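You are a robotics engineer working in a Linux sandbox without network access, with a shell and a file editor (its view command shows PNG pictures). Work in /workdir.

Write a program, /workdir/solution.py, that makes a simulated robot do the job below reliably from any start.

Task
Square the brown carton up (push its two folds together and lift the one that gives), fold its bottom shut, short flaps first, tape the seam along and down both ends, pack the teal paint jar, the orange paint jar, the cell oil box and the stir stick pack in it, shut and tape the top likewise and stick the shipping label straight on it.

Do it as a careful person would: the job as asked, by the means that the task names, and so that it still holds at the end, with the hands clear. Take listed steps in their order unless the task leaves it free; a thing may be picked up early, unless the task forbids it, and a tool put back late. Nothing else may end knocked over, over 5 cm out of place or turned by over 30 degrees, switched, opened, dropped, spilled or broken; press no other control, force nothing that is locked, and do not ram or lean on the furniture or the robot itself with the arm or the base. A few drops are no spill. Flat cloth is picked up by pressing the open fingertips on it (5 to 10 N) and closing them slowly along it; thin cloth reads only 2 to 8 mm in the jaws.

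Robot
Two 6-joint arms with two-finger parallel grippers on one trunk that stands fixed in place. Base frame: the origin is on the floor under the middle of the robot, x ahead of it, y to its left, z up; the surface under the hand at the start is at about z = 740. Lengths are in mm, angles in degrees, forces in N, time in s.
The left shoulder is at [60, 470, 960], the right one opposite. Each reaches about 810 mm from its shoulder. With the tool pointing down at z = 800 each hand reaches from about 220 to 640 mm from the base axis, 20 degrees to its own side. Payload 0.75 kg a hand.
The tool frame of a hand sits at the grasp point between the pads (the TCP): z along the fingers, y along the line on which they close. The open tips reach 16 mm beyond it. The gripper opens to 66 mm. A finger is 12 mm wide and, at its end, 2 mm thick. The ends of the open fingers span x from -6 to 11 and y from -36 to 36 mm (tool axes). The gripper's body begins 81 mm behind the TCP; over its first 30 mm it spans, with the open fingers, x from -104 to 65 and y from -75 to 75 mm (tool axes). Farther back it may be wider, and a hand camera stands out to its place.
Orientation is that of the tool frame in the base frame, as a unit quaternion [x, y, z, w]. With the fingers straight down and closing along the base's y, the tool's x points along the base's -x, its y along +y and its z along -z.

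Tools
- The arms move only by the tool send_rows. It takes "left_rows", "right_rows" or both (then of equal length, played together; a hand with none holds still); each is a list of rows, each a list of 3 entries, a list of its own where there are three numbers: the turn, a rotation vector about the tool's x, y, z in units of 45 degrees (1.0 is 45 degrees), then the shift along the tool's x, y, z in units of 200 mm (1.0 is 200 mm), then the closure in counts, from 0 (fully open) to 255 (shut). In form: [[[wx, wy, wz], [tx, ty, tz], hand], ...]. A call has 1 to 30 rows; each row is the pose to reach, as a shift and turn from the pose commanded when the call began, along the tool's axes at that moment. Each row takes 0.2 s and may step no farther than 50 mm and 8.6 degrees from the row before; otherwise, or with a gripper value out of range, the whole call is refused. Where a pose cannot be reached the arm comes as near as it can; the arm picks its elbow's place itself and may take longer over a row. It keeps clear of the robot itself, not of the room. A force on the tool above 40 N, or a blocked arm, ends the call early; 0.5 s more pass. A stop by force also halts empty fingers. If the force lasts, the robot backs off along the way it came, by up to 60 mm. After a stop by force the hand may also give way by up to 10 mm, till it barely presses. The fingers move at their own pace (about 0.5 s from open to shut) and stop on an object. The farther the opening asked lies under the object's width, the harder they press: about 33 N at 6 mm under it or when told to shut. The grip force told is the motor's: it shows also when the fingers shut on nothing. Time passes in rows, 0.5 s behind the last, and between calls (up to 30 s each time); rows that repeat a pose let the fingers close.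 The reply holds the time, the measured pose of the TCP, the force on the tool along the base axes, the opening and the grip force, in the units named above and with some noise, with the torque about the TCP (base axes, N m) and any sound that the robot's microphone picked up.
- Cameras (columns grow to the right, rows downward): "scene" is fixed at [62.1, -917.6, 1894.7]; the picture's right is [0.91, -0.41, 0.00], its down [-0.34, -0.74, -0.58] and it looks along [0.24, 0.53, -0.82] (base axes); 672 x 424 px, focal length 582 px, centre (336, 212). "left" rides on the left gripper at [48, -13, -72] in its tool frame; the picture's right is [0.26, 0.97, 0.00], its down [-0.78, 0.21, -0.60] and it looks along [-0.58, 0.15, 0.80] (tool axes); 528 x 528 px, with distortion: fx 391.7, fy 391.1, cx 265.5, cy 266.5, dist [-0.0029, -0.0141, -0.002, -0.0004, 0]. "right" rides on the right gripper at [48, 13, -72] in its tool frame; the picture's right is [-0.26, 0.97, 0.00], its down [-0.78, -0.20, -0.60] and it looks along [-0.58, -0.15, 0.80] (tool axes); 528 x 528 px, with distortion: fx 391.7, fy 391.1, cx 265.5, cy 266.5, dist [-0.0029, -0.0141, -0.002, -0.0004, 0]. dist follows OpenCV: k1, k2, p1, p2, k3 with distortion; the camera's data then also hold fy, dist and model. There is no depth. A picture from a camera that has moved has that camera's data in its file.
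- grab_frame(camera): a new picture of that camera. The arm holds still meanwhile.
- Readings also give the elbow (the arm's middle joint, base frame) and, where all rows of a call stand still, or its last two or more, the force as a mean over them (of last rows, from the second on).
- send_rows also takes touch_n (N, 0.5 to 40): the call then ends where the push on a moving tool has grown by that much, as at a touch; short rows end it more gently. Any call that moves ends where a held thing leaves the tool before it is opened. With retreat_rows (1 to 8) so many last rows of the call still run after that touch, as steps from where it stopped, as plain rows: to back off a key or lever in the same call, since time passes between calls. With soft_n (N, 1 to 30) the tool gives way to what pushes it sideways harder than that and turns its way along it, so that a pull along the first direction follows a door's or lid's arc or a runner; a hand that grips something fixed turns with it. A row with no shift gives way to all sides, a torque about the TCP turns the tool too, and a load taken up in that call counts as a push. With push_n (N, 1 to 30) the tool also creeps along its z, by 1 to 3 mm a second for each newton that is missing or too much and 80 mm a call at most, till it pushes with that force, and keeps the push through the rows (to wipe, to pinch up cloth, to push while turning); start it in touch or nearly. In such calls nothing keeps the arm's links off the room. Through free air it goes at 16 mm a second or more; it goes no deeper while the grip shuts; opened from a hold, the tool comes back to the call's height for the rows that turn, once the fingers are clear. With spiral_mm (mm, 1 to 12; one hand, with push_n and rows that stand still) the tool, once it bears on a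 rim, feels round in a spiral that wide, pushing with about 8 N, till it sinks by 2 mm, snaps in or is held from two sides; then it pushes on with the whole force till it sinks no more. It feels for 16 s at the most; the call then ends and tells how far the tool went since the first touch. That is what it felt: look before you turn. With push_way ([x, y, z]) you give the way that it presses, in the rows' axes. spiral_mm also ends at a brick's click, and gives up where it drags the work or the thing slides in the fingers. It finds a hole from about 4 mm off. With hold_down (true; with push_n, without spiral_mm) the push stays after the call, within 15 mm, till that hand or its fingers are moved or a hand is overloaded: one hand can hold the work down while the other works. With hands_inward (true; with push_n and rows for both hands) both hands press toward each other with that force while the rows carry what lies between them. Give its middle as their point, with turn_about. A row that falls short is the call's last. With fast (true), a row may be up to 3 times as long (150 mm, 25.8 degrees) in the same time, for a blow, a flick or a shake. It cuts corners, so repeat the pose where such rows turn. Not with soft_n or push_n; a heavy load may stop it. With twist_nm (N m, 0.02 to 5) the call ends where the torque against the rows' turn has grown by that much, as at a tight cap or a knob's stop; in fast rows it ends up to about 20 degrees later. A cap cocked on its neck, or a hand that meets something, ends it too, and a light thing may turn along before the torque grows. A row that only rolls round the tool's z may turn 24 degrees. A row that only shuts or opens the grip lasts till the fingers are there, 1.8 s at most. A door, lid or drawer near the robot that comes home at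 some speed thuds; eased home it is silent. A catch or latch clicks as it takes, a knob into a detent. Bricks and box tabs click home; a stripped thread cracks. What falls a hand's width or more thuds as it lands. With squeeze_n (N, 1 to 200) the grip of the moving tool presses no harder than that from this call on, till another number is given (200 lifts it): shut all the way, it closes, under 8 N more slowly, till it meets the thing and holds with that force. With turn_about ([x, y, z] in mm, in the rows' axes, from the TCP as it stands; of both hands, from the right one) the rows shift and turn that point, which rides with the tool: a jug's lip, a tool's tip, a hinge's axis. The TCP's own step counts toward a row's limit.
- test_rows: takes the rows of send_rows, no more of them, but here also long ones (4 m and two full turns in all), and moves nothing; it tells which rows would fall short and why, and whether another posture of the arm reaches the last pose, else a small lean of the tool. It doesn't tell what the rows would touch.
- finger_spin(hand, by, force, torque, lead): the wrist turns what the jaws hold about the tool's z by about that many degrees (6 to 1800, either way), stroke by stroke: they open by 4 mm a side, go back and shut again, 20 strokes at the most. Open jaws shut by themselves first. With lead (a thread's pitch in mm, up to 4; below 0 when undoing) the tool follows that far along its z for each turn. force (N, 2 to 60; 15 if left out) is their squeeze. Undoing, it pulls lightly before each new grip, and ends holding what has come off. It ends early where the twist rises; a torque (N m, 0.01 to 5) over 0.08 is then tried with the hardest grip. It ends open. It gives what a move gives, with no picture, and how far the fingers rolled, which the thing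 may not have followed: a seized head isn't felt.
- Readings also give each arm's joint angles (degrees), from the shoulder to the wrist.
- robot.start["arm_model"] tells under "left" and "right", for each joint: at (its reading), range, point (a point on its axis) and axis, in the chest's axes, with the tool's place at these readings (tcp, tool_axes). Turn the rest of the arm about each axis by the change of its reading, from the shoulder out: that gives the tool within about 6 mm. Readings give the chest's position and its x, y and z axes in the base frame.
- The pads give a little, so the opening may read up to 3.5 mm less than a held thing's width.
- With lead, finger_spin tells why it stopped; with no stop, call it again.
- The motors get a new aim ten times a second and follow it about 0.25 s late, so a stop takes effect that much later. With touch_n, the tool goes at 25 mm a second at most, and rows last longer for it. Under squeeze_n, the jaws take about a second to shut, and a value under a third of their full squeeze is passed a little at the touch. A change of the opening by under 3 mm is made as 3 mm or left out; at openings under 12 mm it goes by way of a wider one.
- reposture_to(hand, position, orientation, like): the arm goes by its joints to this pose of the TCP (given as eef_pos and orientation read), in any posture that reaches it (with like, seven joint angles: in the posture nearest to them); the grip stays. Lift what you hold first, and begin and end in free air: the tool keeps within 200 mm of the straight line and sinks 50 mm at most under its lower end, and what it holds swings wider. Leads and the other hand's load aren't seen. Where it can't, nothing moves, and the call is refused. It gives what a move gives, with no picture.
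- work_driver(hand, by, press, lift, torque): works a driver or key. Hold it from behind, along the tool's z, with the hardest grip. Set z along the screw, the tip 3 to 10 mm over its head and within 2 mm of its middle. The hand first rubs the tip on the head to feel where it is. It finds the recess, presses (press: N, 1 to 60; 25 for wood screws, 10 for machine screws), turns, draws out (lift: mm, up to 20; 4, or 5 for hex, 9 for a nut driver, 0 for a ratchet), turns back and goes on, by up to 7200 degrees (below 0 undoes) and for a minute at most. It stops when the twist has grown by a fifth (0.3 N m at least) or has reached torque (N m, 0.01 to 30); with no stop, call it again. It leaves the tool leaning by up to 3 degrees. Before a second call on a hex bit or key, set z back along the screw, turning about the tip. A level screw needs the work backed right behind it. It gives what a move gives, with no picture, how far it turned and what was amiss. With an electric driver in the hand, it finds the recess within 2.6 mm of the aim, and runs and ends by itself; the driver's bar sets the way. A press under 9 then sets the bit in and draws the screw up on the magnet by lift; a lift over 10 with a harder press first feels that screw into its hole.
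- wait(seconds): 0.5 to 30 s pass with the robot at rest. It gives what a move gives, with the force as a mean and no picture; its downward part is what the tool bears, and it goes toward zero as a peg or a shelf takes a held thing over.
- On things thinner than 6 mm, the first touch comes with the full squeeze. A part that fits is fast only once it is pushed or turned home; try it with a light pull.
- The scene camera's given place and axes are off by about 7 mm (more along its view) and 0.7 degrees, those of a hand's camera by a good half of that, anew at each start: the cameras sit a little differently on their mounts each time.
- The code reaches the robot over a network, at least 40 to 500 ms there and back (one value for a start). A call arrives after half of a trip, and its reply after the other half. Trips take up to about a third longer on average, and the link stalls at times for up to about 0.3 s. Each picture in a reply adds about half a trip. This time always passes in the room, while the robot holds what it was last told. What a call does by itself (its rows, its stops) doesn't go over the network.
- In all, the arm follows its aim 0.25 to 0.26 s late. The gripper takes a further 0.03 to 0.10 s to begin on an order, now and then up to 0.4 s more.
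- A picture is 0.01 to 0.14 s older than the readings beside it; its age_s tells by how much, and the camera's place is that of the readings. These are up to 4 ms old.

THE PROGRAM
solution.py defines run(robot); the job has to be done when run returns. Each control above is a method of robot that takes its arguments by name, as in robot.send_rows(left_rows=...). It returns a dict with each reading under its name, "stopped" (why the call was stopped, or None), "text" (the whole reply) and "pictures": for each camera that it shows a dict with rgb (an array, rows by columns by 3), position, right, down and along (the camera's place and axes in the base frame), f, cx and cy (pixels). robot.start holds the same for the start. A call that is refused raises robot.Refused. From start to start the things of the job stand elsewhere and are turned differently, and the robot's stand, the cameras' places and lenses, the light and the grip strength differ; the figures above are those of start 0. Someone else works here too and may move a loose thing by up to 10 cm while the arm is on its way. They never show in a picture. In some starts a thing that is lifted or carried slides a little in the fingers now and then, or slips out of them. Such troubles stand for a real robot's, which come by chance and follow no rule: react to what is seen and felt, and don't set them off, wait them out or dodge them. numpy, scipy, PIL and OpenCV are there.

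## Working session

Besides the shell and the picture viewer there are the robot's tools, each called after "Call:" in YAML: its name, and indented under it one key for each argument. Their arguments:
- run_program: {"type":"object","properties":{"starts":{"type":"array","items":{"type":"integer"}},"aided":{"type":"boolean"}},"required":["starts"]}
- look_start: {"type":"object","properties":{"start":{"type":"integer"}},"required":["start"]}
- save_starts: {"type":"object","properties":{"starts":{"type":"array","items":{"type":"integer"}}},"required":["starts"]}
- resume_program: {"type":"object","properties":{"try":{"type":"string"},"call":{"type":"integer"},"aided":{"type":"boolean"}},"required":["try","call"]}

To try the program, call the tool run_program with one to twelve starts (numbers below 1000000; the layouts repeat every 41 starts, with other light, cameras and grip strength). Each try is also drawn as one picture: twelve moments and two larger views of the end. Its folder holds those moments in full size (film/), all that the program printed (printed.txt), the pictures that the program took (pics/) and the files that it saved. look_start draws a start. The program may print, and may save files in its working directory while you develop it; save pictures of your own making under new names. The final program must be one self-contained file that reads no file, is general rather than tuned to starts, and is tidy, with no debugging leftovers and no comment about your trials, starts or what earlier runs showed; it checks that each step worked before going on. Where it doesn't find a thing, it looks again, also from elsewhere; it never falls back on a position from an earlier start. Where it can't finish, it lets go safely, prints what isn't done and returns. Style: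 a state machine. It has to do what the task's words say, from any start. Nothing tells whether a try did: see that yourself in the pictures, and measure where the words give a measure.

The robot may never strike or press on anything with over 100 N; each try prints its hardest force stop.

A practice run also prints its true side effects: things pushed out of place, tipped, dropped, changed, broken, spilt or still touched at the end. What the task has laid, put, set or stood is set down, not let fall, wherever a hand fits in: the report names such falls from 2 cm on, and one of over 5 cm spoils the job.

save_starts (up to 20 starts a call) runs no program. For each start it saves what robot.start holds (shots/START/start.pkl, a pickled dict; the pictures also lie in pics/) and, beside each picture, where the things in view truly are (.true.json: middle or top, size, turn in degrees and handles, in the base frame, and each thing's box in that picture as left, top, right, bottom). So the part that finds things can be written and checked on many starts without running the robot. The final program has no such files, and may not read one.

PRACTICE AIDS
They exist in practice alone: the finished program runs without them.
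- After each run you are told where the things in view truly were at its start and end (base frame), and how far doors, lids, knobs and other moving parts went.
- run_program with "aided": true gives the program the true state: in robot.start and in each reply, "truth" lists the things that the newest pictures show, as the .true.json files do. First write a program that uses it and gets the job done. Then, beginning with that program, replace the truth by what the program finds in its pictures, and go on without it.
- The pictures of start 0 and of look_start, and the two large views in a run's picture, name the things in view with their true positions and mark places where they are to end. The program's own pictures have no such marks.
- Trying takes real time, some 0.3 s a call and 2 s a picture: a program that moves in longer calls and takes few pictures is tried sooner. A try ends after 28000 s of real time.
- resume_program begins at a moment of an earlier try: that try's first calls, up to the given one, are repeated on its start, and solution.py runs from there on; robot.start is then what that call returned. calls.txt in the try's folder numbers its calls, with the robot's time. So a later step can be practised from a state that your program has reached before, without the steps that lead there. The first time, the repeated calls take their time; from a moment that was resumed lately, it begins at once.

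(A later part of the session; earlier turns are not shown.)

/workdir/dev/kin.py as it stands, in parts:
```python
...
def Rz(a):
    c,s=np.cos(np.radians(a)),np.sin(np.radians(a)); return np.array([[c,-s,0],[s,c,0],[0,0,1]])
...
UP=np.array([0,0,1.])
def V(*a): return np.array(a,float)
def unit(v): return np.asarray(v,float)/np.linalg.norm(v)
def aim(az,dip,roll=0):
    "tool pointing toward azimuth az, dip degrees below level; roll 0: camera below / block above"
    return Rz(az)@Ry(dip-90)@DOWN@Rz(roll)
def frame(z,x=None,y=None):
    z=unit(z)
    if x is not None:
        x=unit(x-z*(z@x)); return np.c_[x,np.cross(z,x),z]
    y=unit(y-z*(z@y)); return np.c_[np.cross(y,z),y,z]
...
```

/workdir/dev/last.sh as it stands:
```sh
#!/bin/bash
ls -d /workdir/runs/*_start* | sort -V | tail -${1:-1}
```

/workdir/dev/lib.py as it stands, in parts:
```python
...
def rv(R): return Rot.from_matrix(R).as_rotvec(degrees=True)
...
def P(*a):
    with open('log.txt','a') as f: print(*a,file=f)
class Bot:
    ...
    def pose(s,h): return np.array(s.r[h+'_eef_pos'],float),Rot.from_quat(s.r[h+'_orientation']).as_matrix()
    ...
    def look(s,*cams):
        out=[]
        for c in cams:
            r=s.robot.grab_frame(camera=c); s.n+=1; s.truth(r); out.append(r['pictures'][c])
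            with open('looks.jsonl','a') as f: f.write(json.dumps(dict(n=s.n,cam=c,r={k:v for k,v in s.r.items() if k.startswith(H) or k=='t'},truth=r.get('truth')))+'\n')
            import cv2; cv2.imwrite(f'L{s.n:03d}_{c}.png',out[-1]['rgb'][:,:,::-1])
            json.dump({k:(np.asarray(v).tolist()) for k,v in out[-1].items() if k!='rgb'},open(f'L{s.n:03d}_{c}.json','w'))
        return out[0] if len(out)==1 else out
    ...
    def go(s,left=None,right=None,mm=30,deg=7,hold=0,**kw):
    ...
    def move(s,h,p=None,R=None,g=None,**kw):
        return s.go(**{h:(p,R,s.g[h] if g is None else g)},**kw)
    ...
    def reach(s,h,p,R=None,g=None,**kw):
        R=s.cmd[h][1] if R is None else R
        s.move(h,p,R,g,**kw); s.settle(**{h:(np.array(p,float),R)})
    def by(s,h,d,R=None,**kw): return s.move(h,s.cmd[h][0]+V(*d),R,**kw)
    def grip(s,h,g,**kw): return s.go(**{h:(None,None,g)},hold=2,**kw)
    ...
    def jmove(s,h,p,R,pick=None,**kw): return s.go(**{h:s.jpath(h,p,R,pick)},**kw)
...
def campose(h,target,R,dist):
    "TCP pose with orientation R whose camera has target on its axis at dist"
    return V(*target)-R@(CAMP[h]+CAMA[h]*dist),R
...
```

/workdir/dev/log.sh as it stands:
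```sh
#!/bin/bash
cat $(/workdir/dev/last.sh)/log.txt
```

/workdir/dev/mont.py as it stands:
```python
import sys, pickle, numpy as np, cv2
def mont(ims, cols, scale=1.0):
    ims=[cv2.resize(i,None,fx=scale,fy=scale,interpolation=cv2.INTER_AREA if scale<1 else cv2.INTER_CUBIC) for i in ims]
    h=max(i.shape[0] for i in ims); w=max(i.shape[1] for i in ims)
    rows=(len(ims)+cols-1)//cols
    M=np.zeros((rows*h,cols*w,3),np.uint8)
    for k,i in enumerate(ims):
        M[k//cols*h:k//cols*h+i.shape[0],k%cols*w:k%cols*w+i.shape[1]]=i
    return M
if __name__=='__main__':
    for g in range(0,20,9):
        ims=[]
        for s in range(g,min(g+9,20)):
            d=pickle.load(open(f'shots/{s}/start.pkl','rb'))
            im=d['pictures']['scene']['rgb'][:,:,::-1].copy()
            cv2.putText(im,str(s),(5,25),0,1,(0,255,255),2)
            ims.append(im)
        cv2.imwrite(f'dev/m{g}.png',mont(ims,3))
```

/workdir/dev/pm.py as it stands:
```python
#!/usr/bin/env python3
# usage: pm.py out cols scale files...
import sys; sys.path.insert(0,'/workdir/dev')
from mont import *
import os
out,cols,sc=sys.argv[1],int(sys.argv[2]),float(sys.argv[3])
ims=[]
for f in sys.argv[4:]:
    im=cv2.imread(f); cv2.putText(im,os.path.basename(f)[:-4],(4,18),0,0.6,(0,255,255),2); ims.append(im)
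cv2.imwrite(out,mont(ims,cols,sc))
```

Call:
run_program:
  starts: [0]
  aided: true

```text
start 0: the program crashed; ended at 36 s after 26 calls; force stops 0; side effects: none; picture: runs/021_start0/film.png
truly, at the start (base frame, mm): teal paint jar middle [441.0, 78.0, 769.0], turned -94.0 degrees; brown carton inside top [313.0, -268.0, 818.0], turned -83.0 degrees; orange paint jar middle [434.0, -21.0, 769.0], turned -94.0 degrees; cell oil box middle [343.0, 101.0, 766.0], turned -94.0 degrees; stir stick pack middle [335.0, -2.0, 761.0], turned -94.0 degrees; shipping label middle [558.0, -1.0, 815.0], turned -111.0 degrees; order board middle [382.0, 33.0, 744.0], turned -94.0 degrees; brown carton back wall middle [376.0, -412.0, 751.0], turned to 178.0 degrees (shut 90.0, open 0.0); brown carton left wall middle [354.0, -233.0, 748.0], turned to 2.0 degrees (shut 90.0, open 0.0); brown carton back top flap middle [464.0, -401.0, 751.0], turned to 0.0 degrees (shut 90.0, open 0.0); brown carton back bottom flap middle [288.0, -423.0, 751.0], turned to 0.0 degrees (shut 90.0, open 0.0); brown carton front top flap middle [446.0, -252.0, 742.0], turned to 0.0 degrees (shut 90.0, open 0.0); brown carton front bottom flap middle [269.0, -274.0, 742.0], turned to 0.0 degrees (shut 90.0, open 0.0); brown carton left top flap middle [438.0, -223.0, 748.0], turned to 0.0 degrees (shut 90.0, open 0.0); brown carton left bottom flap middle [269.0, -243.0, 748.0], turned to 0.0 degrees (shut 90.0, open 0.0); label feeder middle [583.0, -10.0, 777.0], turned -111.0 degrees
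truly, at the end (base frame, mm): teal paint jar middle [441.0, 78.0, 769.0], turned -94.0 degrees; brown carton inside top [313.0, -268.0, 818.0], turned -83.0 degrees; orange paint jar middle [434.0, -21.0, 769.0], turned -94.0 degrees; cell oil box middle [343.0, 101.0, 766.0], turned -94.0 degrees; stir stick pack middle [335.0, -2.0, 761.0], turned -94.0 degrees; shipping label middle [558.0, -1.0, 815.0], turned -111.0 degrees; red tape gun middle [460.0, -648.0, 777.0], turned -6.0 degrees; tape gun board middle [465.0, -682.0, 744.0], turned -98.0 degrees; order board middle [382.0, 33.0, 744.0], turned -94.0 degrees; brown carton back wall middle [376.0, -412.0, 751.0], turned to 178.0 degrees (shut 90.0, open 0.0); brown carton back bottom flap middle [288.0, -423.0, 751.0], turned to 0.0 degrees (shut 90.0, open 0.0); brown carton back top flap middle [464.0, -401.0, 751.0], turned to 0.0 degrees (shut 90.0, open 0.0); label feeder middle [583.0, -10.0, 777.0], turned -111.0 degrees; rumpled yellow t-shirt middle [607.0, 183.0, 776.0], its own corners (two of the hem, then the upper outer ends) [[607.0, 263.0, 742.0], [618.0, 190.0, 742.0], [515.0, 136.0, 741.0], [690.0, 238.0, 741.0]], the middle of its top edge [594.0, 101.0, 745.0], 19% lying open; brown carton left wall middle [354.0, -233.0, 748.0], turned to 2.0 degrees (shut 90.0, open 0.0); brown carton left top flap middle [438.0, -223.0, 748.0], turned to 0.0 degrees (shut 90.0, open 0.0)
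truly, parts that move: brown carton back wall turns from 90 (shut) to 0 (open) degrees: 178 at the start, 178 to 178 on the way, 178 at the end; brown carton left wall turns from 90 (shut) to 0 (open) degrees: 2 at the start, 2 to 2 on the way, 2 at the end; brown carton back top flap turns from 90 (shut) to 0 (open) degrees: 0 at the start, 0 to 0 on the way, 0 at the end; brown carton back bottom flap turns from 90 (shut) to 0 (open) degrees: 0 at the start, 0 to 0 on the way, 0 at the end; brown carton front top flap turns from 90 (shut) to 0 (open) degrees: 0 at the start, 0 to 0 on the way, 0 at the end; brown carton front bottom flap turns from 90 (shut) to 0 (open) degrees: 0 at the start, 0 to 0 on the way, 0 at the end; brown carton left top flap turns from 90 (shut) to 0 (open) degrees: 0 at the start, 0 to 0 on the way, 0 at the end; brown carton left bottom flap turns from 90 (shut) to 0 (open) degrees: 0 at the start, 0 to 0 on the way, 0 at the end
Traceback (most recent call last):
  File "solution.py", line 12, in run
    b.reach('right',p,R)
    ~~~~~~~^^^^^^^^^^^^^
  File "/workdir/dev/lib.py", line 103, in reach
    s.move(h,p,R,g,**kw); s.settle(**{h:(np.array(p,float),R)})
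    ~~~~~~^^^^^^^^^^^^^^
  File "/workdir/dev/lib.py", line 98, in move
    return s.go(**{h:(p,R,s.g[h] if g is None else g)},**kw)
           ~~~~^^^^^^^^^^^^^^^^^^^^^^^^^^^^^^^^^^^^^^^^^^^^^
  File "/workdir/dev/lib.py", line 81, in go
    if qn is None or (np.abs(qn-q).max()>60 and abs(q[4])>6): raise RuntimeError(f'{h} row {k}/{N} unreachable from {q} p={p} sol={sol}')
                                                              ^^^^^^^^^^^^^^^^^^^^^^^^^^^^^^^^^^^^^^^^^^^^^^^^^^^^^^^^^^^^^^^^^^^^^^^^^^^
RuntimeError: right row 0/2 unreachable from [ -49.8   20.   147.9  129.5   52.  -168.8] p=[ 371.  -656.5  798. ] sol=[array([-50.5,  27.9, 147.3, -46.6, -56.7,   4. ])]
```

```bash
cd /workdir; dev/log.sh | cut -c1-130 | sed 's/W2.*//'; R=$(dev/last.sh); python3 dev/pm.py /tmp/m.png 4 0.6 $R/L*.png
```

```text
#1 r p[ 412 -681  881] e[3 2 3] F[ 1 -1  4] g66 
#3 r p[ 412 -682  770] e[3 1 2] F[ 1 -1  3] g66 
#4 r p[ 411 -682  768] e[6 3 3] F[0 2 7] g66 
dip 55
#5 r p[ 411 -682  768] e[5 3 2] F[0 1 7] g22 
   gun n 5 c [ 465. -664.  777.] yaw -7.0 tilt 0 in tool: handle [ 29.2   7.2 -31.7] centre [-47.1  23.6  22.8] size [307.0, 125.0
#7 r p[ 405 -677  780] e[ -1   7 -11] F[  6  -6 -11] g22 
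   gun n 7 c [ 459. -660.  787.] yaw -6.0 tilt 2 in tool: handle [ 29.3   6.3 -31.4] centre [-47.   22.8  23.3] size [307.0, 125.0
#8 r p[ 405 -678  800] e[  0   6 -11] F[  6  -5 -10] g22 
   gun n 8 c [ 459. -661.  807.] yaw -7.0 tilt 1 in tool: handle [ 29.9   5.9 -31.1] centre [-46.7  22.8  22.9] size [307.0, 125.0
#9 r p[ 403 -678  817] e[ -3   7 -14] F[  4  -3 -10] g22 
   gun n 9 c [ 457. -662.  824.] yaw -7.0 tilt 2 in tool: handle [ 29.6   5.8 -31.4] centre [-46.8  21.6  23.2] size [307.0, 125.0
   gun n 10 c [ 457. -662.  825.] yaw -7.0 tilt 2 in tool: handle [ 29.6   5.9 -30.8] centre [-47.5  21.5  22.7] size [307.0, 125.
#11 r p[ 407 -680  768] e[1 4 3] F[-6  3  8] g22 
   gun n 11 c [ 460. -661.  777.] yaw -6.0 tilt 0 in tool: handle [ 30.1   7.2 -31.5] centre [-46.9  24.8  22. ] size [307.0, 125.
#12 r p[ 406 -684  768] e[1 1 3] F[-6  3  8] g66 
#13 r p[ 405 -681  818] e[ 0  4 -7] F[ 3 -1 -6] g66 
   gun n 13 c [ 460. -660.  777.] yaw -6.0 tilt 0 in tool: handle [57.7  7.8 11.2] centre [-19.7  25.7  63.8] size [307.0, 125.0, 
#14 r p[ 389 -667  825] e[ 4  2 -3] F[ 4 -4 -4] g66 
#15 r p[ 386 -663  768] e[1 6 0] F[-3  3  5] g66 
#16 r p[ 386 -669  768] e[3 6 0] F[-2  3  4] g66 
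dip 42
#17 r p[ 386 -671  768] e[2 4 0] F[-2  4  3] g22 
   gun n 17 c [ 461. -654.  777.] yaw -9.0 tilt 0 in tool: handle [  7.3  12.8 -21.9] centre [-55.4  25.7  48.3] size [307.0, 125.
#19 r p[ 386 -672  786] e[ 2  3 -6] F[  4  -4 -11] g22 
   gun n 19 c [ 462. -654.  788.] yaw -8.0 tilt 6 in tool: handle [  5.7  11.8 -22.2] centre [-50.6  26.7  53.5] size [307.0, 125.
#20 r p[ 385 -671  803] e[  1   4 -10] F[  4  -4 -13] g22 
   gun n 20 c [ 461. -653.  800.] yaw -7.0 tilt 10 in tool: handle [  3.3  11.3 -22.3] centre [-47.3  26.9  56. ] size [307.0, 125
#21 r p[ 385 -671  823] e[  1   4 -10] F[  4  -5 -11] g22 
   gun n 21 c [ 461. -652.  819.] yaw -8.0 tilt 10 in tool: handle [  4.2  11.6 -22.3] centre [-46.9  27.   56.9] size [307.0, 125
   gun n 22 c [ 460. -652.  819.] yaw -7.0 tilt 10 in tool: handle [  3.7  11.1 -22.2] centre [-46.9  26.4  56.1] size [307.0, 125
#23 r p[ 386 -670  768] e[2 5 0] F[-6  5 10] g22 
   gun n 23 c [ 460. -648.  777.] yaw -6.0 tilt 0 in tool: handle [  7.9  11.  -22.6] centre [-54.4  30.3  47. ] size [307.0, 125.
#24 r p[ 388 -671  768] e[4 4 0] F[-2  1  4] g66 
#25 r p[ 386 -672  822] e[ 3  3 -6] F[ 4 -4 -6] g66 
   gun n 25 c [ 460. -648.  777.] yaw -6.0 tilt 0 in tool: handle [48.2 13.3 13.5] centre [-13.5  31.8  82.4] size [307.0, 125.0, 
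#26 r p[ 376 -656  829] e[5 1 1] F[ 1 -2  3] g66 
```

View /tmp/m.png

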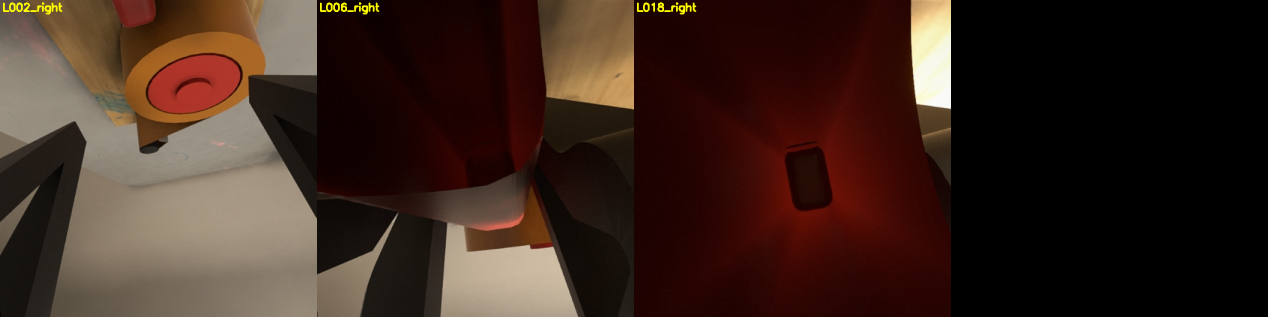

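```bash
cd /workdir
cat >> dev/lib.py <<'E'
def attitude(t,e):
    "gun axes for travel azimuth t and handle elevation e"
    t=Rz(t)@V(1,0,0); c,s=np.cos(np.radians(e)),np.sin(np.radians(e))
    return np.c_[-c*t-s*UP,-s*t+c*UP,np.cross(UP,t)]
def gunpose(b,roller,G):
    return V(*roller)-G@b.mem['roller'],G@b.mem['grip']
def takegun(b,hd,y,dip=55,fw=40):
    gx=Rz(y)@V(1,0,0); R=aim(y,dip); p=hd+gx*fw-UP*9
    b.jmove('right',p+UP*110,R); b.look('right')
    b.reach('right',p,R); b.grip('right',255)
    b.mem['roller']=V(236-fw,-35,9); b.mem['grip']=aim(0,dip)
    b.by('right',(0,0,150),mm=15)
def true_roller(b):
    "true roller middle and gun axes from the truth's centre, handle and tilt"
    t=b.T['red tape gun']; hd=V(*t['handles'][0]); c=V(*t['centre']); d=unit(c-hd)
    G0=b.pose('right')[1]@b.mem['grip'].T
    gz=unit(G0[:,2]-d*(d@G0[:,2])); G=frame(gz,d)@Rz(-10.2)
    return hd+G@V(236,-35,0),G
def gunlog(b):
    r,G=true_roller(b); p,R=b.pose('right'); G0=R@b.mem['grip'].T; t=b.T['red tape gun']
    P('     roller',r.round(),'off',(r-p-G0@b.mem['roller']).round(),'turn',rv(G0.T@G).round(1),'tilt',t['tilt'],'age',b.n-t['n'])
E
cat > solution.py <<'E'
import sys; sys.path.insert(0,'/workdir/dev')
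from lib import *
def run(robot):
    b=Bot(robot)
    takegun(b,V(369,-679,777),-6); gunlog(b)
    G=attitude(90,50)
    b.jmove('right',*gunpose(b,(400,-470,830),G),deg=4,mm=15); gunlog(b)
    b.jmove('left',*campose('left',(400,-420,790),aim(-75,65),330))
    b.look('left','scene')
    for z in (790,770,760,750,740):
        b.move('right',*gunpose(b,(400,-470,z),G),mm=8); gunlog(b)
    b.look('left')
    for y in (-450,-430,-410,-390,-370):
        b.move('right',*gunpose(b,(400,y,740),G),mm=8); gunlog(b)
    b.look('left','scene')
    for z in (770,800,830):
        b.move('right',*gunpose(b,(400,y,z),G),mm=8); gunlog(b)
    b.look('left','scene')
    P(b.r['text'][:1500]); P(list(b.T))
E
```

```text
(no output)
```

Call:
run_program:
  starts: [0]
  aided: true

```text
start 0: the program crashed; ended at 26 s after 8 calls; force stops 0; side effects: kit gun is still touched; picture: runs/022_start0/film.png
truly, at the start (base frame, mm): teal paint jar middle [441.0, 78.0, 769.0], turned -94.0 degrees; brown carton inside top [313.0, -268.0, 818.0], turned -83.0 degrees; orange paint jar middle [434.0, -21.0, 769.0], turned -94.0 degrees; cell oil box middle [343.0, 101.0, 766.0], turned -94.0 degrees; stir stick pack middle [335.0, -2.0, 761.0], turned -94.0 degrees; shipping label middle [558.0, -1.0, 815.0], turned -111.0 degrees; order board middle [382.0, 33.0, 744.0], turned -94.0 degrees; brown carton back wall middle [376.0, -412.0, 751.0], turned to 178.0 degrees (shut 90.0, open 0.0); brown carton left wall middle [354.0, -233.0, 748.0], turned to 2.0 degrees (shut 90.0, open 0.0); brown carton back top flap middle [464.0, -401.0, 751.0], turned to 0.0 degrees (shut 90.0, open 0.0); brown carton back bottom flap middle [288.0, -423.0, 751.0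], turned to 0.0 degrees (shut 90.0, open 0.0); brown carton front top flap middle [446.0, -252.0, 742.0], turned to 0.0 degrees (shut 90.0, open 0.0); brown carton front bottom flap middle [269.0, -274.0, 742.0], turned to 0.0 degrees (shut 90.0, open 0.0); brown carton left top flap middle [438.0, -223.0, 748.0], turned to 0.0 degrees (shut 90.0, open 0.0); brown carton left bottom flap middle [269.0, -243.0, 748.0], turned to 0.0 degrees (shut 90.0, open 0.0); label feeder middle [583.0, -10.0, 777.0], turned -111.0 degrees
truly, at the end (base frame, mm): teal paint jar middle [441.0, 78.0, 769.0], turned -94.0 degrees; orange paint jar middle [434.0, -21.0, 769.0], turned -94.0 degrees; cell oil box middle [343.0, 101.0, 766.0], turned -94.0 degrees; stir stick pack middle [335.0, -2.0, 761.0], turned -94.0 degrees; shipping label middle [558.0, -1.0, 815.0], turned -111.0 degrees; red tape gun middle [401.0, -403.0, 966.0], turned -89.0 degrees; order board middle [382.0, 33.0, 744.0], turned -94.0 degrees; brown carton back top flap middle [454.0, -400.0, 751.0], turned to 0.4 degrees (shut 90.0, open 0.0); brown carton back wall middle [366.0, -409.0, 751.0], turned to 178.0 degrees (shut 90.0, open 0.0); brown carton front top flap middle [440.0, -251.0, 742.0], turned to 0.0 degrees (shut 90.0, open 0.0); brown carton left top flap middle [433.0, -222.0, 748.0], turned to 0.0 degrees (shut 90.0, open 0.0); brown carton back bottom flap middle [278.0, -418.0, 751.0], turned to 0.0 degrees (shut 90.0, open 0.0); brown carton left wall middle [348.0, -230.0, 748.0], turned to 2.0 degrees (shut 90.0, open 0.0); brown carton front bottom flap middle [263.0, -269.0, 742.0], turned to 0.0 degrees (shut 90.0, open 0.0); label feeder middle [583.0, -10.0, 777.0], turned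 -111.0 degrees; brown carton left bottom flap middle [264.0, -238.0, 748.0], turned to 0.0 degrees (shut 90.0, open 0.0)
truly, parts that move: brown carton back wall turns from 90 (shut) to 0 (open) degrees: 178 at the start, 178 to 178 on the way, 178 at the end; brown carton left wall turns from 90 (shut) to 0 (open) degrees: 2 at the start, 2 to 2 on the way, 2 at the end; brown carton back top flap turns from 90 (shut) to 0 (open) degrees: 0 at the start, 0 to 0.4 on the way, 0.4 at the end; brown carton back bottom flap turns from 90 (shut) to 0 (open) degrees: 0 at the start, 0 to 0 on the way, 0 at the end; brown carton front top flap turns from 90 (shut) to 0 (open) degrees: 0 at the start, 0 to 0 on the way, 0 at the end; brown carton front bottom flap turns from 90 (shut) to 0 (open) degrees: 0 at the start, 0 to 0 on the way, 0 at the end; brown carton left top flap turns from 90 (shut) to 0 (open) degrees: 0 at the start, 0 to 0 on the way, 0 at the end; brown carton left bottom flap turns from 90 (shut) to 0 (open) degrees: 0 at the start, 0 to 0 on the way, 0 at the end
Traceback (most recent call last):
  File "solution.py", line 8, in run
    b.jmove('left',*campose('left',(400,-420,790),aim(-75,65),330))
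    ~~~~~~~^^^^^^^^^^^^^^^^^^^^^^^^^^^^^^^^^^^^^^^^^^^^^^^^^^^^^^^^
  File "/workdir/dev/lib.py", line 113, in jmove
    def jmove(s,h,p,R,pick=None,**kw): return s.go(**{h:s.jpath(h,p,R,pick)},**kw)
                                                        ~~~~~~~^^^^^^^^^^^^
  File "/workdir/dev/lib.py", line 110, in jpath
    q1=min(sol,key=lambda q:np.abs(q-q0).sum())
ValueError: min() iterable argument is empty
```

```bash
cd /workdir; dev/log.sh | sed 's/W2.*in/in/'; R=$(dev/last.sh); python3 dev/pm.py /tmp/m.png 4 0.75 $R/L*left.png $R/L*scene.png
```

```text
#1 r p[ 412 -681  881] e[3 2 3] F[ 1 -1  4] g66 in[313,-268,818,-83] 
#3 r p[ 412 -682  770] e[3 1 2] F[ 1 -1  3] g66 in[313,-268,818,-83] 
#4 r p[ 411 -682  768] e[6 3 3] F[1 1 4] g66 in[313,-268,818,-83] 
#5 r p[ 411 -682  768] e[5 3 2] F[1 1 5] g22 in[313,-268,818,-83] 
#6 r p[ 402 -677  899] e[ -4   8 -16] F[  1   0 -11] g22 in[313,-268,818,-83] 
     roller [ 593. -729.  898.] off [-1.  2. -2.] turn [-0.1  0.6 -0.3] tilt 2 age 0
#7 r p[ 387 -512  897] e[ 5 -1  0] F[ 8 -2 -2] g22 in[314,-271,822,-83] 
#8 r p[ 410 -370  997] e[ 1  1 -6] F[ 8  6 -7] g22 in[307,-264,818,-84] 
     roller [ 404. -437.  818.] off [ 7. 26. -3.] turn [-0.3  2.3 -5.1] tilt 89 age 0[ WARN:0@0.008] global loadsave.cpp:275 findDecoder imread_('/workdir/runs/022_start0/L*left.png'): can't open/read file: check file path/integrity
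[ WARN:0@0.008] global loadsave.cpp:275 findDecoder imread_('/workdir/runs/022_start0/L*scene.png'): can't open/read file: check file path/integrity
Traceback (most recent call last):
  File "/workdir/dev/pm.py", line 10, in <module>
    cv2.imwrite(out,mont(ims,cols,sc))
                    ~~~~^^^^^^^^^^^^^
  File "/workdir/dev/mont.py", line 3, in mont
    ims=[cv2.resize(i,None,fx=scale,fy=scale,interpolation=cv2.INTER_AREA if scale<1 else cv2.INTER_CUBIC) for i in ims]
         ~~~~~~~~~~^^^^^^^^^^^^^^^^^^^^^^^^^^^^^^^^^^^^^^^^^^^^^^^^^^^^^^^^^^^^^^^^^^^^^^^^^^^^^^^^^^^^^^^
cv2.error: OpenCV(4.12.0) /io/opencv/modules/imgproc/src/resize.cpp:4208: error: (-215:Assertion failed) !ssize.empty() in function 'resize'
```

View /tmp/m.png

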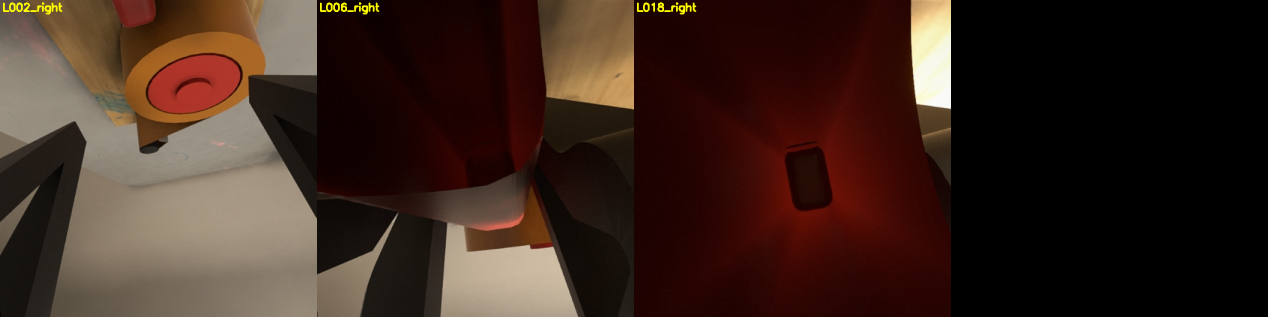

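```bash
cd /workdir; cat > solution.py <<'E'
import sys; sys.path.insert(0,'/workdir/dev')
from lib import *
def run(robot):
    b=Bot(robot)
    b.by('right',(0,0,150),mm=15)
    G=attitude(90,50)
    b.jmove('right',*gunpose(b,(400,-400,900),G),deg=4,mm=15); gunlog(b)
    b.jmove('left',(400,-60,880),aim(-80,60))
    b.move('right',*gunpose(b,(400,-400,800),G),mm=15); gunlog(b)
    b.look('left')
    for z in (780,770,760,750,740):
        b.move('right',*gunpose(b,(400,-400,z),G),mm=8); gunlog(b)
    b.look('left')
    for y in (-380,-360,-340,-320,-300):
        b.move('right',*gunpose(b,(400,y,740),G),mm=8); gunlog(b)
    b.look('left','scene')
    for z in (770,800,830):
        b.move('right',*gunpose(b,(400,y,z),G),mm=8); gunlog(b)
    b.look('left','scene')
    P(b.r['text'][:600]); P(list(b.T))
E
```

```text
(no output)
```

Call:
resume_program:
  try: "022_start0"
  call: 6
  aided: true

```text
start 0: the program ran to its end; ended at 56 s after 25 calls; force stops 0; side effects: kit gun is still touched; picture: runs/023_start0/film.png
truly, at the start (base frame, mm): teal paint jar middle [441.0, 78.0, 769.0], turned -94.0 degrees; brown carton inside top [313.0, -268.0, 818.0], turned -83.0 degrees; orange paint jar middle [434.0, -21.0, 769.0], turned -94.0 degrees; cell oil box middle [343.0, 101.0, 766.0], turned -94.0 degrees; stir stick pack middle [335.0, -2.0, 761.0], turned -94.0 degrees; shipping label middle [558.0, -1.0, 815.0], turned -111.0 degrees; order board middle [382.0, 33.0, 744.0], turned -94.0 degrees; brown carton back wall middle [376.0, -412.0, 751.0], turned to 178.0 degrees (shut 90.0, open 0.0); brown carton left wall middle [354.0, -233.0, 748.0], turned to 2.0 degrees (shut 90.0, open 0.0); brown carton back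 top flap middle [464.0, -401.0, 751.0], turned to 0.0 degrees (shut 90.0, open 0.0); brown carton back bottom flap middle [288.0, -423.0, 751.0], turned to 0.0 degrees (shut 90.0, open 0.0); brown carton front top flap middle [446.0, -252.0, 742.0], turned to 0.0 degrees (shut 90.0, open 0.0); brown carton front bottom flap middle [269.0, -274.0, 742.0], turned to 0.0 degrees (shut 90.0, open 0.0); brown carton left top flap middle [438.0, -223.0, 748.0], turned to 0.0 degrees (shut 90.0, open 0.0); brown carton left bottom flap middle [269.0, -243.0, 748.0], turned to 0.0 degrees (shut 90.0, open 0.0); label feeder middle [583.0, -10.0, 777.0], turned -111.0 degrees
truly, at the end (base frame, mm): brown carton middle [357.0, -263.0, 742.0], turned -83.0 degrees; teal paint jar middle [441.0, 78.0, 769.0], turned -94.0 degrees; brown carton inside top [313.0, -268.0, 818.0], turned -83.0 degrees; orange paint jar middle [434.0, -21.0, 769.0], turned -94.0 degrees; cell oil box middle [343.0, 101.0, 766.0], turned -94.0 degrees; stir stick pack middle [335.0, -2.0, 761.0], turned -94.0 degrees; shipping label middle [558.0, -1.0, 815.0], turned -111.0 degrees; red tape gun middle [398.0, -239.0, 963.0], turned -89.0 degrees; order board middle [382.0, 33.0, 744.0], turned -94.0 degrees; brown carton left top flap middle [438.0, -223.0, 748.0], turned to 0.0 degrees (shut 90.0, open 0.0); label feeder middle [583.0, -10.0, 777.0], turned -111.0 degrees; brown carton left wall middle [354.0, -233.0, 748.0], turned to 2.0 degrees (shut 90.0, open 0.0); brown carton front top flap middle [446.0, -252.0, 742.0], turned to 0.0 degrees (shut 90.0, open 0.0); brown carton left bottom flap middle [269.0, -243.0, 748.0], turned to 0.0 degrees (shut 90.0, open 0.0); brown carton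 front bottom flap middle [269.0, -274.0, 742.0], turned to 0.0 degrees (shut 90.0, open 0.0); brown carton back top flap middle [464.0, -401.0, 751.0], turned to 0.0 degrees (shut 90.0, open 0.0)
truly, parts that move: brown carton back wall turns from 90 (shut) to 0 (open) degrees: 178 at the start, 178 to 178 on the way, 178 at the end; brown carton left wall turns from 90 (shut) to 0 (open) degrees: 2 at the start, 2 to 2 on the way, 2 at the end; brown carton back top flap turns from 90 (shut) to 0 (open) degrees: 0 at the start, 0 to 0 on the way, 0 at the end; brown carton back bottom flap turns from 90 (shut) to 0 (open) degrees: 0 at the start, 0 to 0 on the way, 0 at the end; brown carton front top flap turns from 90 (shut) to 0 (open) degrees: 0 at the start, 0 to 0 on the way, 0 at the end; brown carton front bottom flap turns from 90 (shut) to 0 (open) degrees: 0 at the start, 0 to 0 on the way, 0 at the end; brown carton left top flap turns from 90 (shut) to 0 (open) degrees: 0 at the start, 0 to 0 on the way, 0 at the end; brown carton left bottom flap turns from 90 (shut) to 0 (open) degrees: 0 at the start, 0 to 0 on the way, 0 at the end
```

```bash
cd /workdir; rm /tmp/m.png; dev/log.sh | sed 's/W2.*in/in/'; R=$(dev/last.sh); python3 dev/pm.py /tmp/m.png 3 0.8 $R/L*left.png $R/L*scene.png
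```

```text
resumed from /workdir/runs/022_start0/states.pkl 6 dist 0.4
#7 r p[ 404 -683 1047] e[ -2   1 -19] F[  2  -1 -10] g22 in[313,-268,818,-83] 
#8 r p[ 424 -528 1014] e[1 0 0] F[ 0  0 -3] g22 in[313,-268,818,-83] 
#9 r p[ 424 -378 1043] e[-1  2 -1] F[ 1  1 -1] g22 in[313,-268,818,-83] 
#10 r p[ 408 -301 1071] e[-1  0 -1] F[ 0 -2 -2] g22 in[313,-268,818,-83] 
     roller [ 403. -381.  899.] off [ 5. 13.  4.] turn [-0.3  1.9 -1.2] tilt 92 age 0
#11 l p[400 -62 888] e[ 0 -2  8] F[ 0 -1  3] g66 in[313,-268,818,-83] 
#12 r p[ 409 -300  975] e[0 0 2] F[0 1 0] g22 in[313,-268,818,-83] 
     roller [ 406. -378.  800.] off [ 7. 18.  1.] turn [-0.4  2.3 -1.8] tilt 91 age 0
#14 r p[ 409 -300  954] e[0 0 1] F[0 1 0] g22 in[313,-268,818,-83] 
     roller [ 406. -376.  779.] off [ 6. 19. -0.] turn [-0.3  2.1 -2.1] tilt 91 age 0
#15 r p[ 409 -300  944] e[0 1 2] F[0 1 0] g22 in[313,-268,818,-83] 
     roller [ 406. -377.  769.] off [ 6. 18.  0.] turn [-0.3  2.1 -1.7] tilt 91 age 0
#16 r p[ 410 -300  937] e[1 1 4] F[0 2 2] g22 in[314,-271,822,-83] 
     roller [ 408. -379.  763.] off [ 6. 19. -0.] turn [-0.4  2.2 -1.8] tilt 91 age 0
#17 r p[ 412 -299  930] e[3 2 8] F[0 2 6] g22 in[314,-271,822,-83] 
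     roller [ 409. -388.  763.] off [ 3. 15.  2.] turn [-0.2  1.3 -0.5] tilt 90 age 0
#18 r p[ 413 -298  922] e[4 3 9] F[0 3 8] g22 in[314,-271,822,-83] 
     roller [ 409. -399.  763.] off [1. 7. 9.] turn [-0.2  0.8  2.8] tilt 90 age 0
#20 r p[ 411 -285  915] e[ 2 -4  2] F[-2 -7  4] g22 in[314,-271,822,-83] 
     roller [ 407. -395.  762.] off [ 4. -1. 14.] turn [-0.3  1.5  5.6] tilt 90 age 0
#21 r p[ 411 -266  915] e[ 2 -5  2] F[-3 -8  4] g22 in[314,-271,822,-83] 
     roller [ 407. -376.  764.] off [ 4. -2. 16.] turn [-0.4  1.6  6. ] tilt 90 age 0
#22 r p[ 412 -246  916] e[ 3 -5  3] F[-3 -7  4] g22 in[313,-268,819,-83] 
     roller [ 407. -354.  763.] off [ 3. -1. 15.] turn [-0.4  1.6  5.8] tilt 90 age 0
#23 r p[ 411 -225  915] e[ 2 -4  3] F[-3 -7  3] g22 in[313,-268,819,-83] 
     roller [ 406. -335.  763.] off [ 4. -2. 15.] turn [-0.4  1.6  5.8] tilt 90 age 0
#24 r p[ 412 -206  915] e[ 3 -5  3] F[-2 -7  4] g22 in[313,-268,818,-83] 
     roller [ 407. -314.  762.] off [ 4. -0. 15.] turn [-0.4  1.7  5.4] tilt 90 age 0
#27 r p[ 409 -205  929] e[  0  -4 -14] F[  0   0 -10] g22 in[313,-268,818,-83] 
     roller [ 399. -297.  763.] off [2. 8. 6.] turn [-0.3  1.4  1.6] tilt 91 age 0
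#28 r p[ 408 -204  958] e[  0  -3 -15] F[  1   0 -11] g22 in[313,-268,818,-83] 
     roller [ 399. -297.  793.] off [3. 7. 8.] turn [-0.3  1.4  1.8] tilt 91 age 0
#29 r p[ 409 -203  987] e[  0  -2 -16] F[ 1  1 -9] g22 in[313,-268,818,-83] 
     roller [ 399. -295.  822.] off [3. 8. 7.] turn [-0.3  1.6  1.3] tilt 91 age 0
t: 55.3
left_eef_pos: [400.4, -62.3, 887.7]
left_orientation: [0.622, 0.738, -0.167, 0.201]
left_ft_force: [0.5, -0.9, 2.6]
left_ft_torque: [0.26, 0.08, -0.08]
left_finger_gap: 65.9
left_finger_force: 0.1
left_joint angles: [53.4, 43.5, 0.0, 61.2, 17.2, 49.0, -35.2]
left_elbow: [208.9, 270.0, 1137.0]
right_eef_pos: [408.7, -202.7, 986.9]
right_orientation: [0.836, 0.155, 0.427, 0.308]
right_ft_force: [1.2, 0.8, -9.4]
right_ft_torque: [0.41, -0.08, 0.25]
right_finger_gap: 21.6
right_finger_force: 32.9
right_joint angles: [61.5, 15.3, 0.0, 106.5, -68.6, 73.9, -108.4]
right_elbow: [125.0, -350.2,
['teal paint jar', 'inside', 'orange paint jar', 'cell oil box', 'stir stick pack', 'shipping label', 'order board', 'back wall', 'left wall', 'back top flap', 'back bottom flap', 'front top flap', 'front bottom flap', 'left top flap', 'left bottom flap', 'label feeder', 'red tape gun', 'tape gun board', 'rumpled yellow t-shirt', 'brown carton']
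```

View /tmp/m.png

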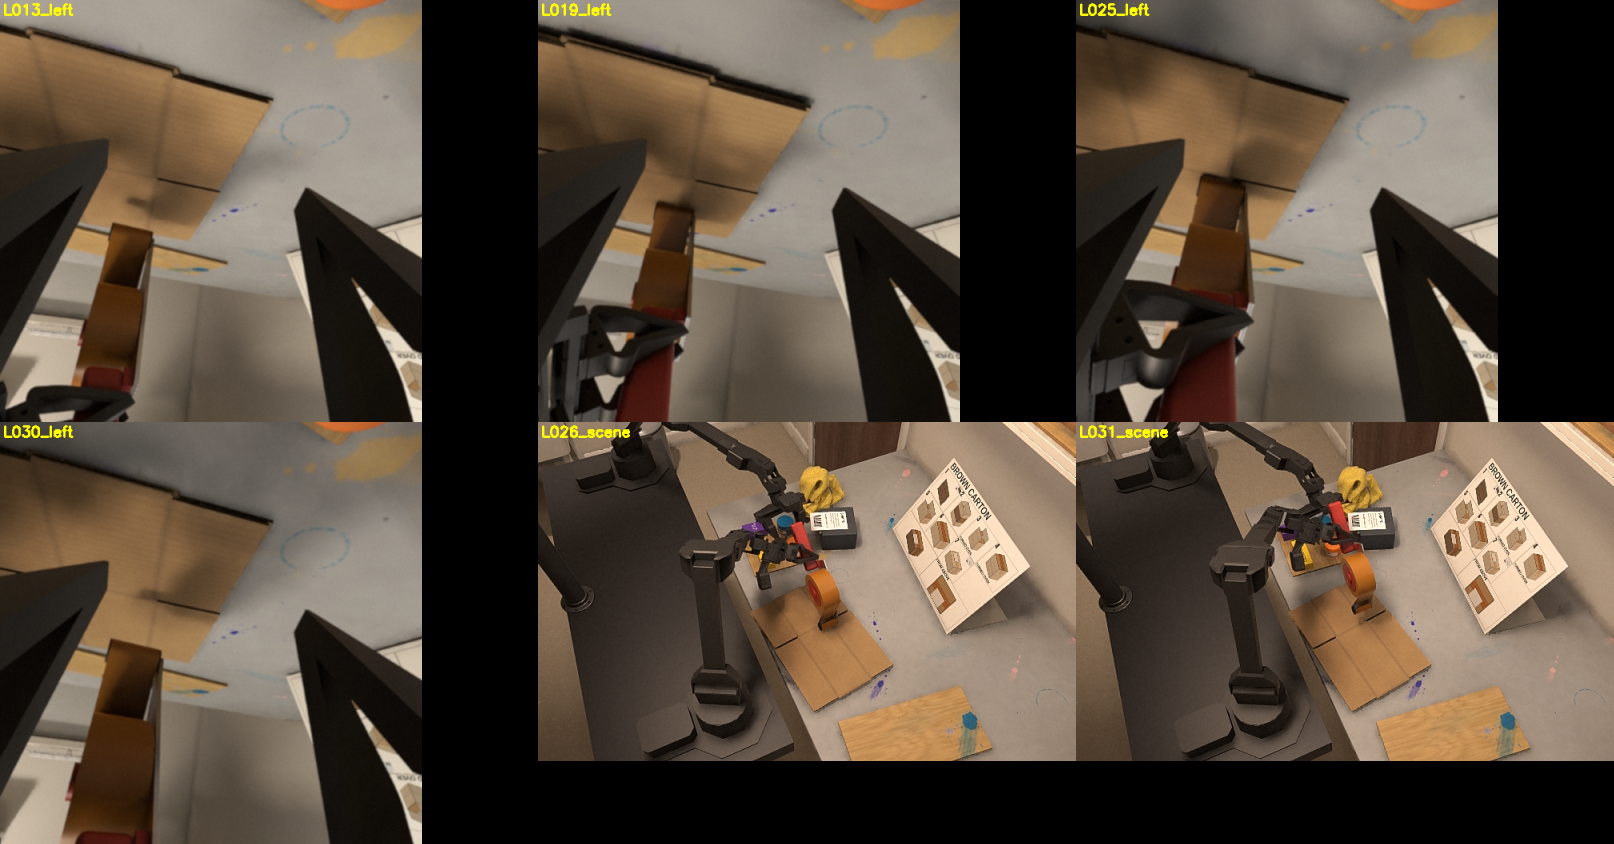

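```bash
cd /workdir; cat > solution.py <<'E'
import sys; sys.path.insert(0,'/workdir/dev')
from lib import *
def run(robot):
    b=Bot(robot)
    G=attitude(90,85)
    b.go(right=gunpose(b,(365,-370,800),G),deg=4); gunlog(b)
    for z in (765,750,735):
        b.move('right',*gunpose(b,(365,-370,z),G),mm=8); gunlog(b)
    b.look('left')
    for y in (-350,-330,-310,-290):
        b.move('right',*gunpose(b,(365,y,735),G),mm=8); gunlog(b)
    b.look('left','scene')
    for z in (770,800,830):
        b.move('right',*gunpose(b,(365,y,z),G),mm=8); gunlog(b)
    b.look('left','scene')
E
```

```text
(no output)
```

Call:
resume_program:
  try: "023_start0"
  call: 12
  aided: true

```text
start 0: the program ran to its end; ended at 56 s after 16 calls; force stops 0; side effects: kit gun is still touched; picture: runs/024_start0/film.png
truly, at the start (base frame, mm): teal paint jar middle [441.0, 78.0, 769.0], turned -94.0 degrees; brown carton inside top [313.0, -268.0, 818.0], turned -83.0 degrees; orange paint jar middle [434.0, -21.0, 769.0], turned -94.0 degrees; cell oil box middle [343.0, 101.0, 766.0], turned -94.0 degrees; stir stick pack middle [335.0, -2.0, 761.0], turned -94.0 degrees; shipping label middle [558.0, -1.0, 815.0], turned -111.0 degrees; order board middle [382.0, 33.0, 744.0], turned -94.0 degrees; brown carton back wall middle [376.0, -412.0, 751.0], turned to 178.0 degrees (shut 90.0, open 0.0); brown carton left wall middle [354.0, -233.0, 748.0], turned to 2.0 degrees (shut 90.0, open 0.0); brown carton back top flap middle [464.0, -401.0, 751.0], turned to 0.0 degrees (shut 90.0, open 0.0); brown carton back bottom flap middle [288.0, -423.0, 751.0], turned to 0.0 degrees (shut 90.0, open 0.0); brown carton front top flap middle [446.0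, -252.0, 742.0], turned to 0.0 degrees (shut 90.0, open 0.0); brown carton front bottom flap middle [269.0, -274.0, 742.0], turned to 0.0 degrees (shut 90.0, open 0.0); brown carton left top flap middle [438.0, -223.0, 748.0], turned to 0.0 degrees (shut 90.0, open 0.0); brown carton left bottom flap middle [269.0, -243.0, 748.0], turned to 0.0 degrees (shut 90.0, open 0.0); label feeder middle [583.0, -10.0, 777.0], turned -111.0 degrees
truly, at the end (base frame, mm): brown carton middle [357.0, -263.0, 742.0], turned -83.0 degrees; teal paint jar middle [441.0, 78.0, 769.0], turned -94.0 degrees; brown carton inside top [313.0, -268.0, 818.0], turned -83.0 degrees; orange paint jar middle [434.0, -21.0, 769.0], turned -94.0 degrees; cell oil box middle [343.0, 101.0, 766.0], turned -94.0 degrees; stir stick pack middle [335.0, -2.0, 761.0], turned -94.0 degrees; shipping label middle [558.0, -1.0, 815.0], turned -111.0 degrees; red tape gun middle [357.0, -317.0, 971.0], turned -175.0 degrees; order board middle [382.0, 33.0, 744.0], turned -94.0 degrees; brown carton left top flap middle [438.0, -223.0, 748.0], turned to 0.0 degrees (shut 90.0, open 0.0); label feeder middle [583.0, -10.0, 777.0], turned -111.0 degrees; brown carton left wall middle [354.0, -233.0, 748.0], turned to 2.0 degrees (shut 90.0, open 0.0); brown carton front top flap middle [446.0, -252.0, 742.0], turned to 0.0 degrees (shut 90.0, open 0.0); brown carton left bottom flap middle [269.0, -243.0, 748.0], turned to 0.0 degrees (shut 90.0, open 0.0); brown carton front bottom flap middle [269.0, -274.0, 742.0], turned to 0.0 degrees (shut 90.0, open 0.0); brown carton back wall middle [376.0, -412.0, 751.0], turned to 178.0 degrees (shut 90.0, open 0.0)
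truly, parts that move: brown carton back wall turns from 90 (shut) to 0 (open) degrees: 178 at the start, 178 to 178 on the way, 178 at the end; brown carton left wall turns from 90 (shut) to 0 (open) degrees: 2 at the start, 2 to 2 on the way, 2 at the end; brown carton back top flap turns from 90 (shut) to 0 (open) degrees: 0 at the start, 0 to 0 on the way, 0 at the end; brown carton back bottom flap turns from 90 (shut) to 0 (open) degrees: 0 at the start, 0 to 0 on the way, 0 at the end; brown carton front top flap turns from 90 (shut) to 0 (open) degrees: 0 at the start, 0 to 0 on the way, 0 at the end; brown carton front bottom flap turns from 90 (shut) to 0 (open) degrees: 0 at the start, 0 to 0 on the way, 0 at the end; brown carton left top flap turns from 90 (shut) to 0 (open) degrees: 0 at the start, 0 to 0 on the way, 0 at the end; brown carton left bottom flap turns from 90 (shut) to 0 (open) degrees: 0 at the start, 0 to 0 on the way, 0 at the end
```

```bash
cd /workdir; rm /tmp/m.png; dev/log.sh | sed 's/W2.*in/in/'; R=$(dev/last.sh); python3 dev/pm.py /tmp/m.png 3 0.7 $R/L*left.png $R/L*scene.png
```

```text
resumed from /workdir/runs/023_start0/states.pkl 12 dist 0.7
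#13 r p[ 375 -388  994] e[ 1 -1 -4] F[ 6  5 -3] g22 in[313,-268,818,-83] 
     roller [ 368. -359.  799.] off [ 2. 11.  3.] turn [-0.2  0.9 -0.5] tilt 90 age 0
#14 r p[ 375 -388  964] e[1 0 1] F[-1  1  0] g22 in[313,-268,818,-83] 
     roller [ 369. -354.  769.] off [ 1. 13.  2.] turn [-0.2  0.9 -1. ] tilt 91 age 0
#15 r p[ 379 -386  959] e[ 5  2 11] F[ 0 -1 10] g22 in[313,-268,818,-83] 
     roller [ 368. -348.  764.] off [-8. 14.  2.] turn [ 0.3 -1.7 -0.8] tilt 90 age 0
#16 r p[ 385 -385  956] e[11  2 23] F[ 0 -2 20] g22 in[313,-268,818,-83] 
     roller [ 374. -331.  764.] off [-17.  26.   4.] turn [ 0.6 -4.3 -4.1] tilt 89 age 0
#18 r p[ 381 -368  950] e[ 7  0 16] F[-4 -7 16] g23 in[313,-268,818,-83] 
     roller [ 364. -294.  764.] off [-19.  40.  11.] turn [ 0.5 -5.2 -8.3] tilt 88 age 0
#19 r p[ 380 -348  947] e[ 6 -1 13] F[-3 -6 14] g23 in[313,-268,818,-83] 
     roller [ 356. -272.  763.] off [-26.  43.  13.] turn [ 0.7 -7.3 -8.8] tilt 85 age 0
#20 r p[ 379 -329  944] e[ 5 -1 11] F[-3 -5 12] g23 in[313,-268,818,-83] 
     roller [ 345. -248.  764.] off [-35.  48.  16.] turn [  0.9 -10.   -9.8] tilt 82 age 0
#21 r p[ 378 -310  941] e[ 4 -2  8] F[-2 -6  7] g23 in[313,-268,818,-83] 
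     roller [ 329. -228.  764.] off [-46.  49.  20.] turn [  1.2 -13.5  -9.9] tilt 78 age 0
#24 r p[ 371 -311  958] e[ -3  -3 -11] F[  1   0 -10] g22 in[313,-268,818,-83] 
     roller [ 344. -265.  768.] off [-15.  31.   8.] turn [ 0.5 -4.  -5.6] tilt 85 age 0
#25 r p[ 372 -310  988] e[ -2  -3 -10] F[  1   1 -11] g22 in[313,-268,818,-83] 
     roller [ 345. -267.  798.] off [-15.  28.   9.] turn [ 0.5 -4.  -5. ] tilt 85 age 0
#26 r p[ 373 -309 1017] e[ -1  -2 -11] F[  3   0 -11] g22 in[313,-268,818,-83] 
     roller [ 346. -267.  828.] off [-15.  27.   9.] turn [ 0.5 -4.  -4.9] tilt 85 age 0
```

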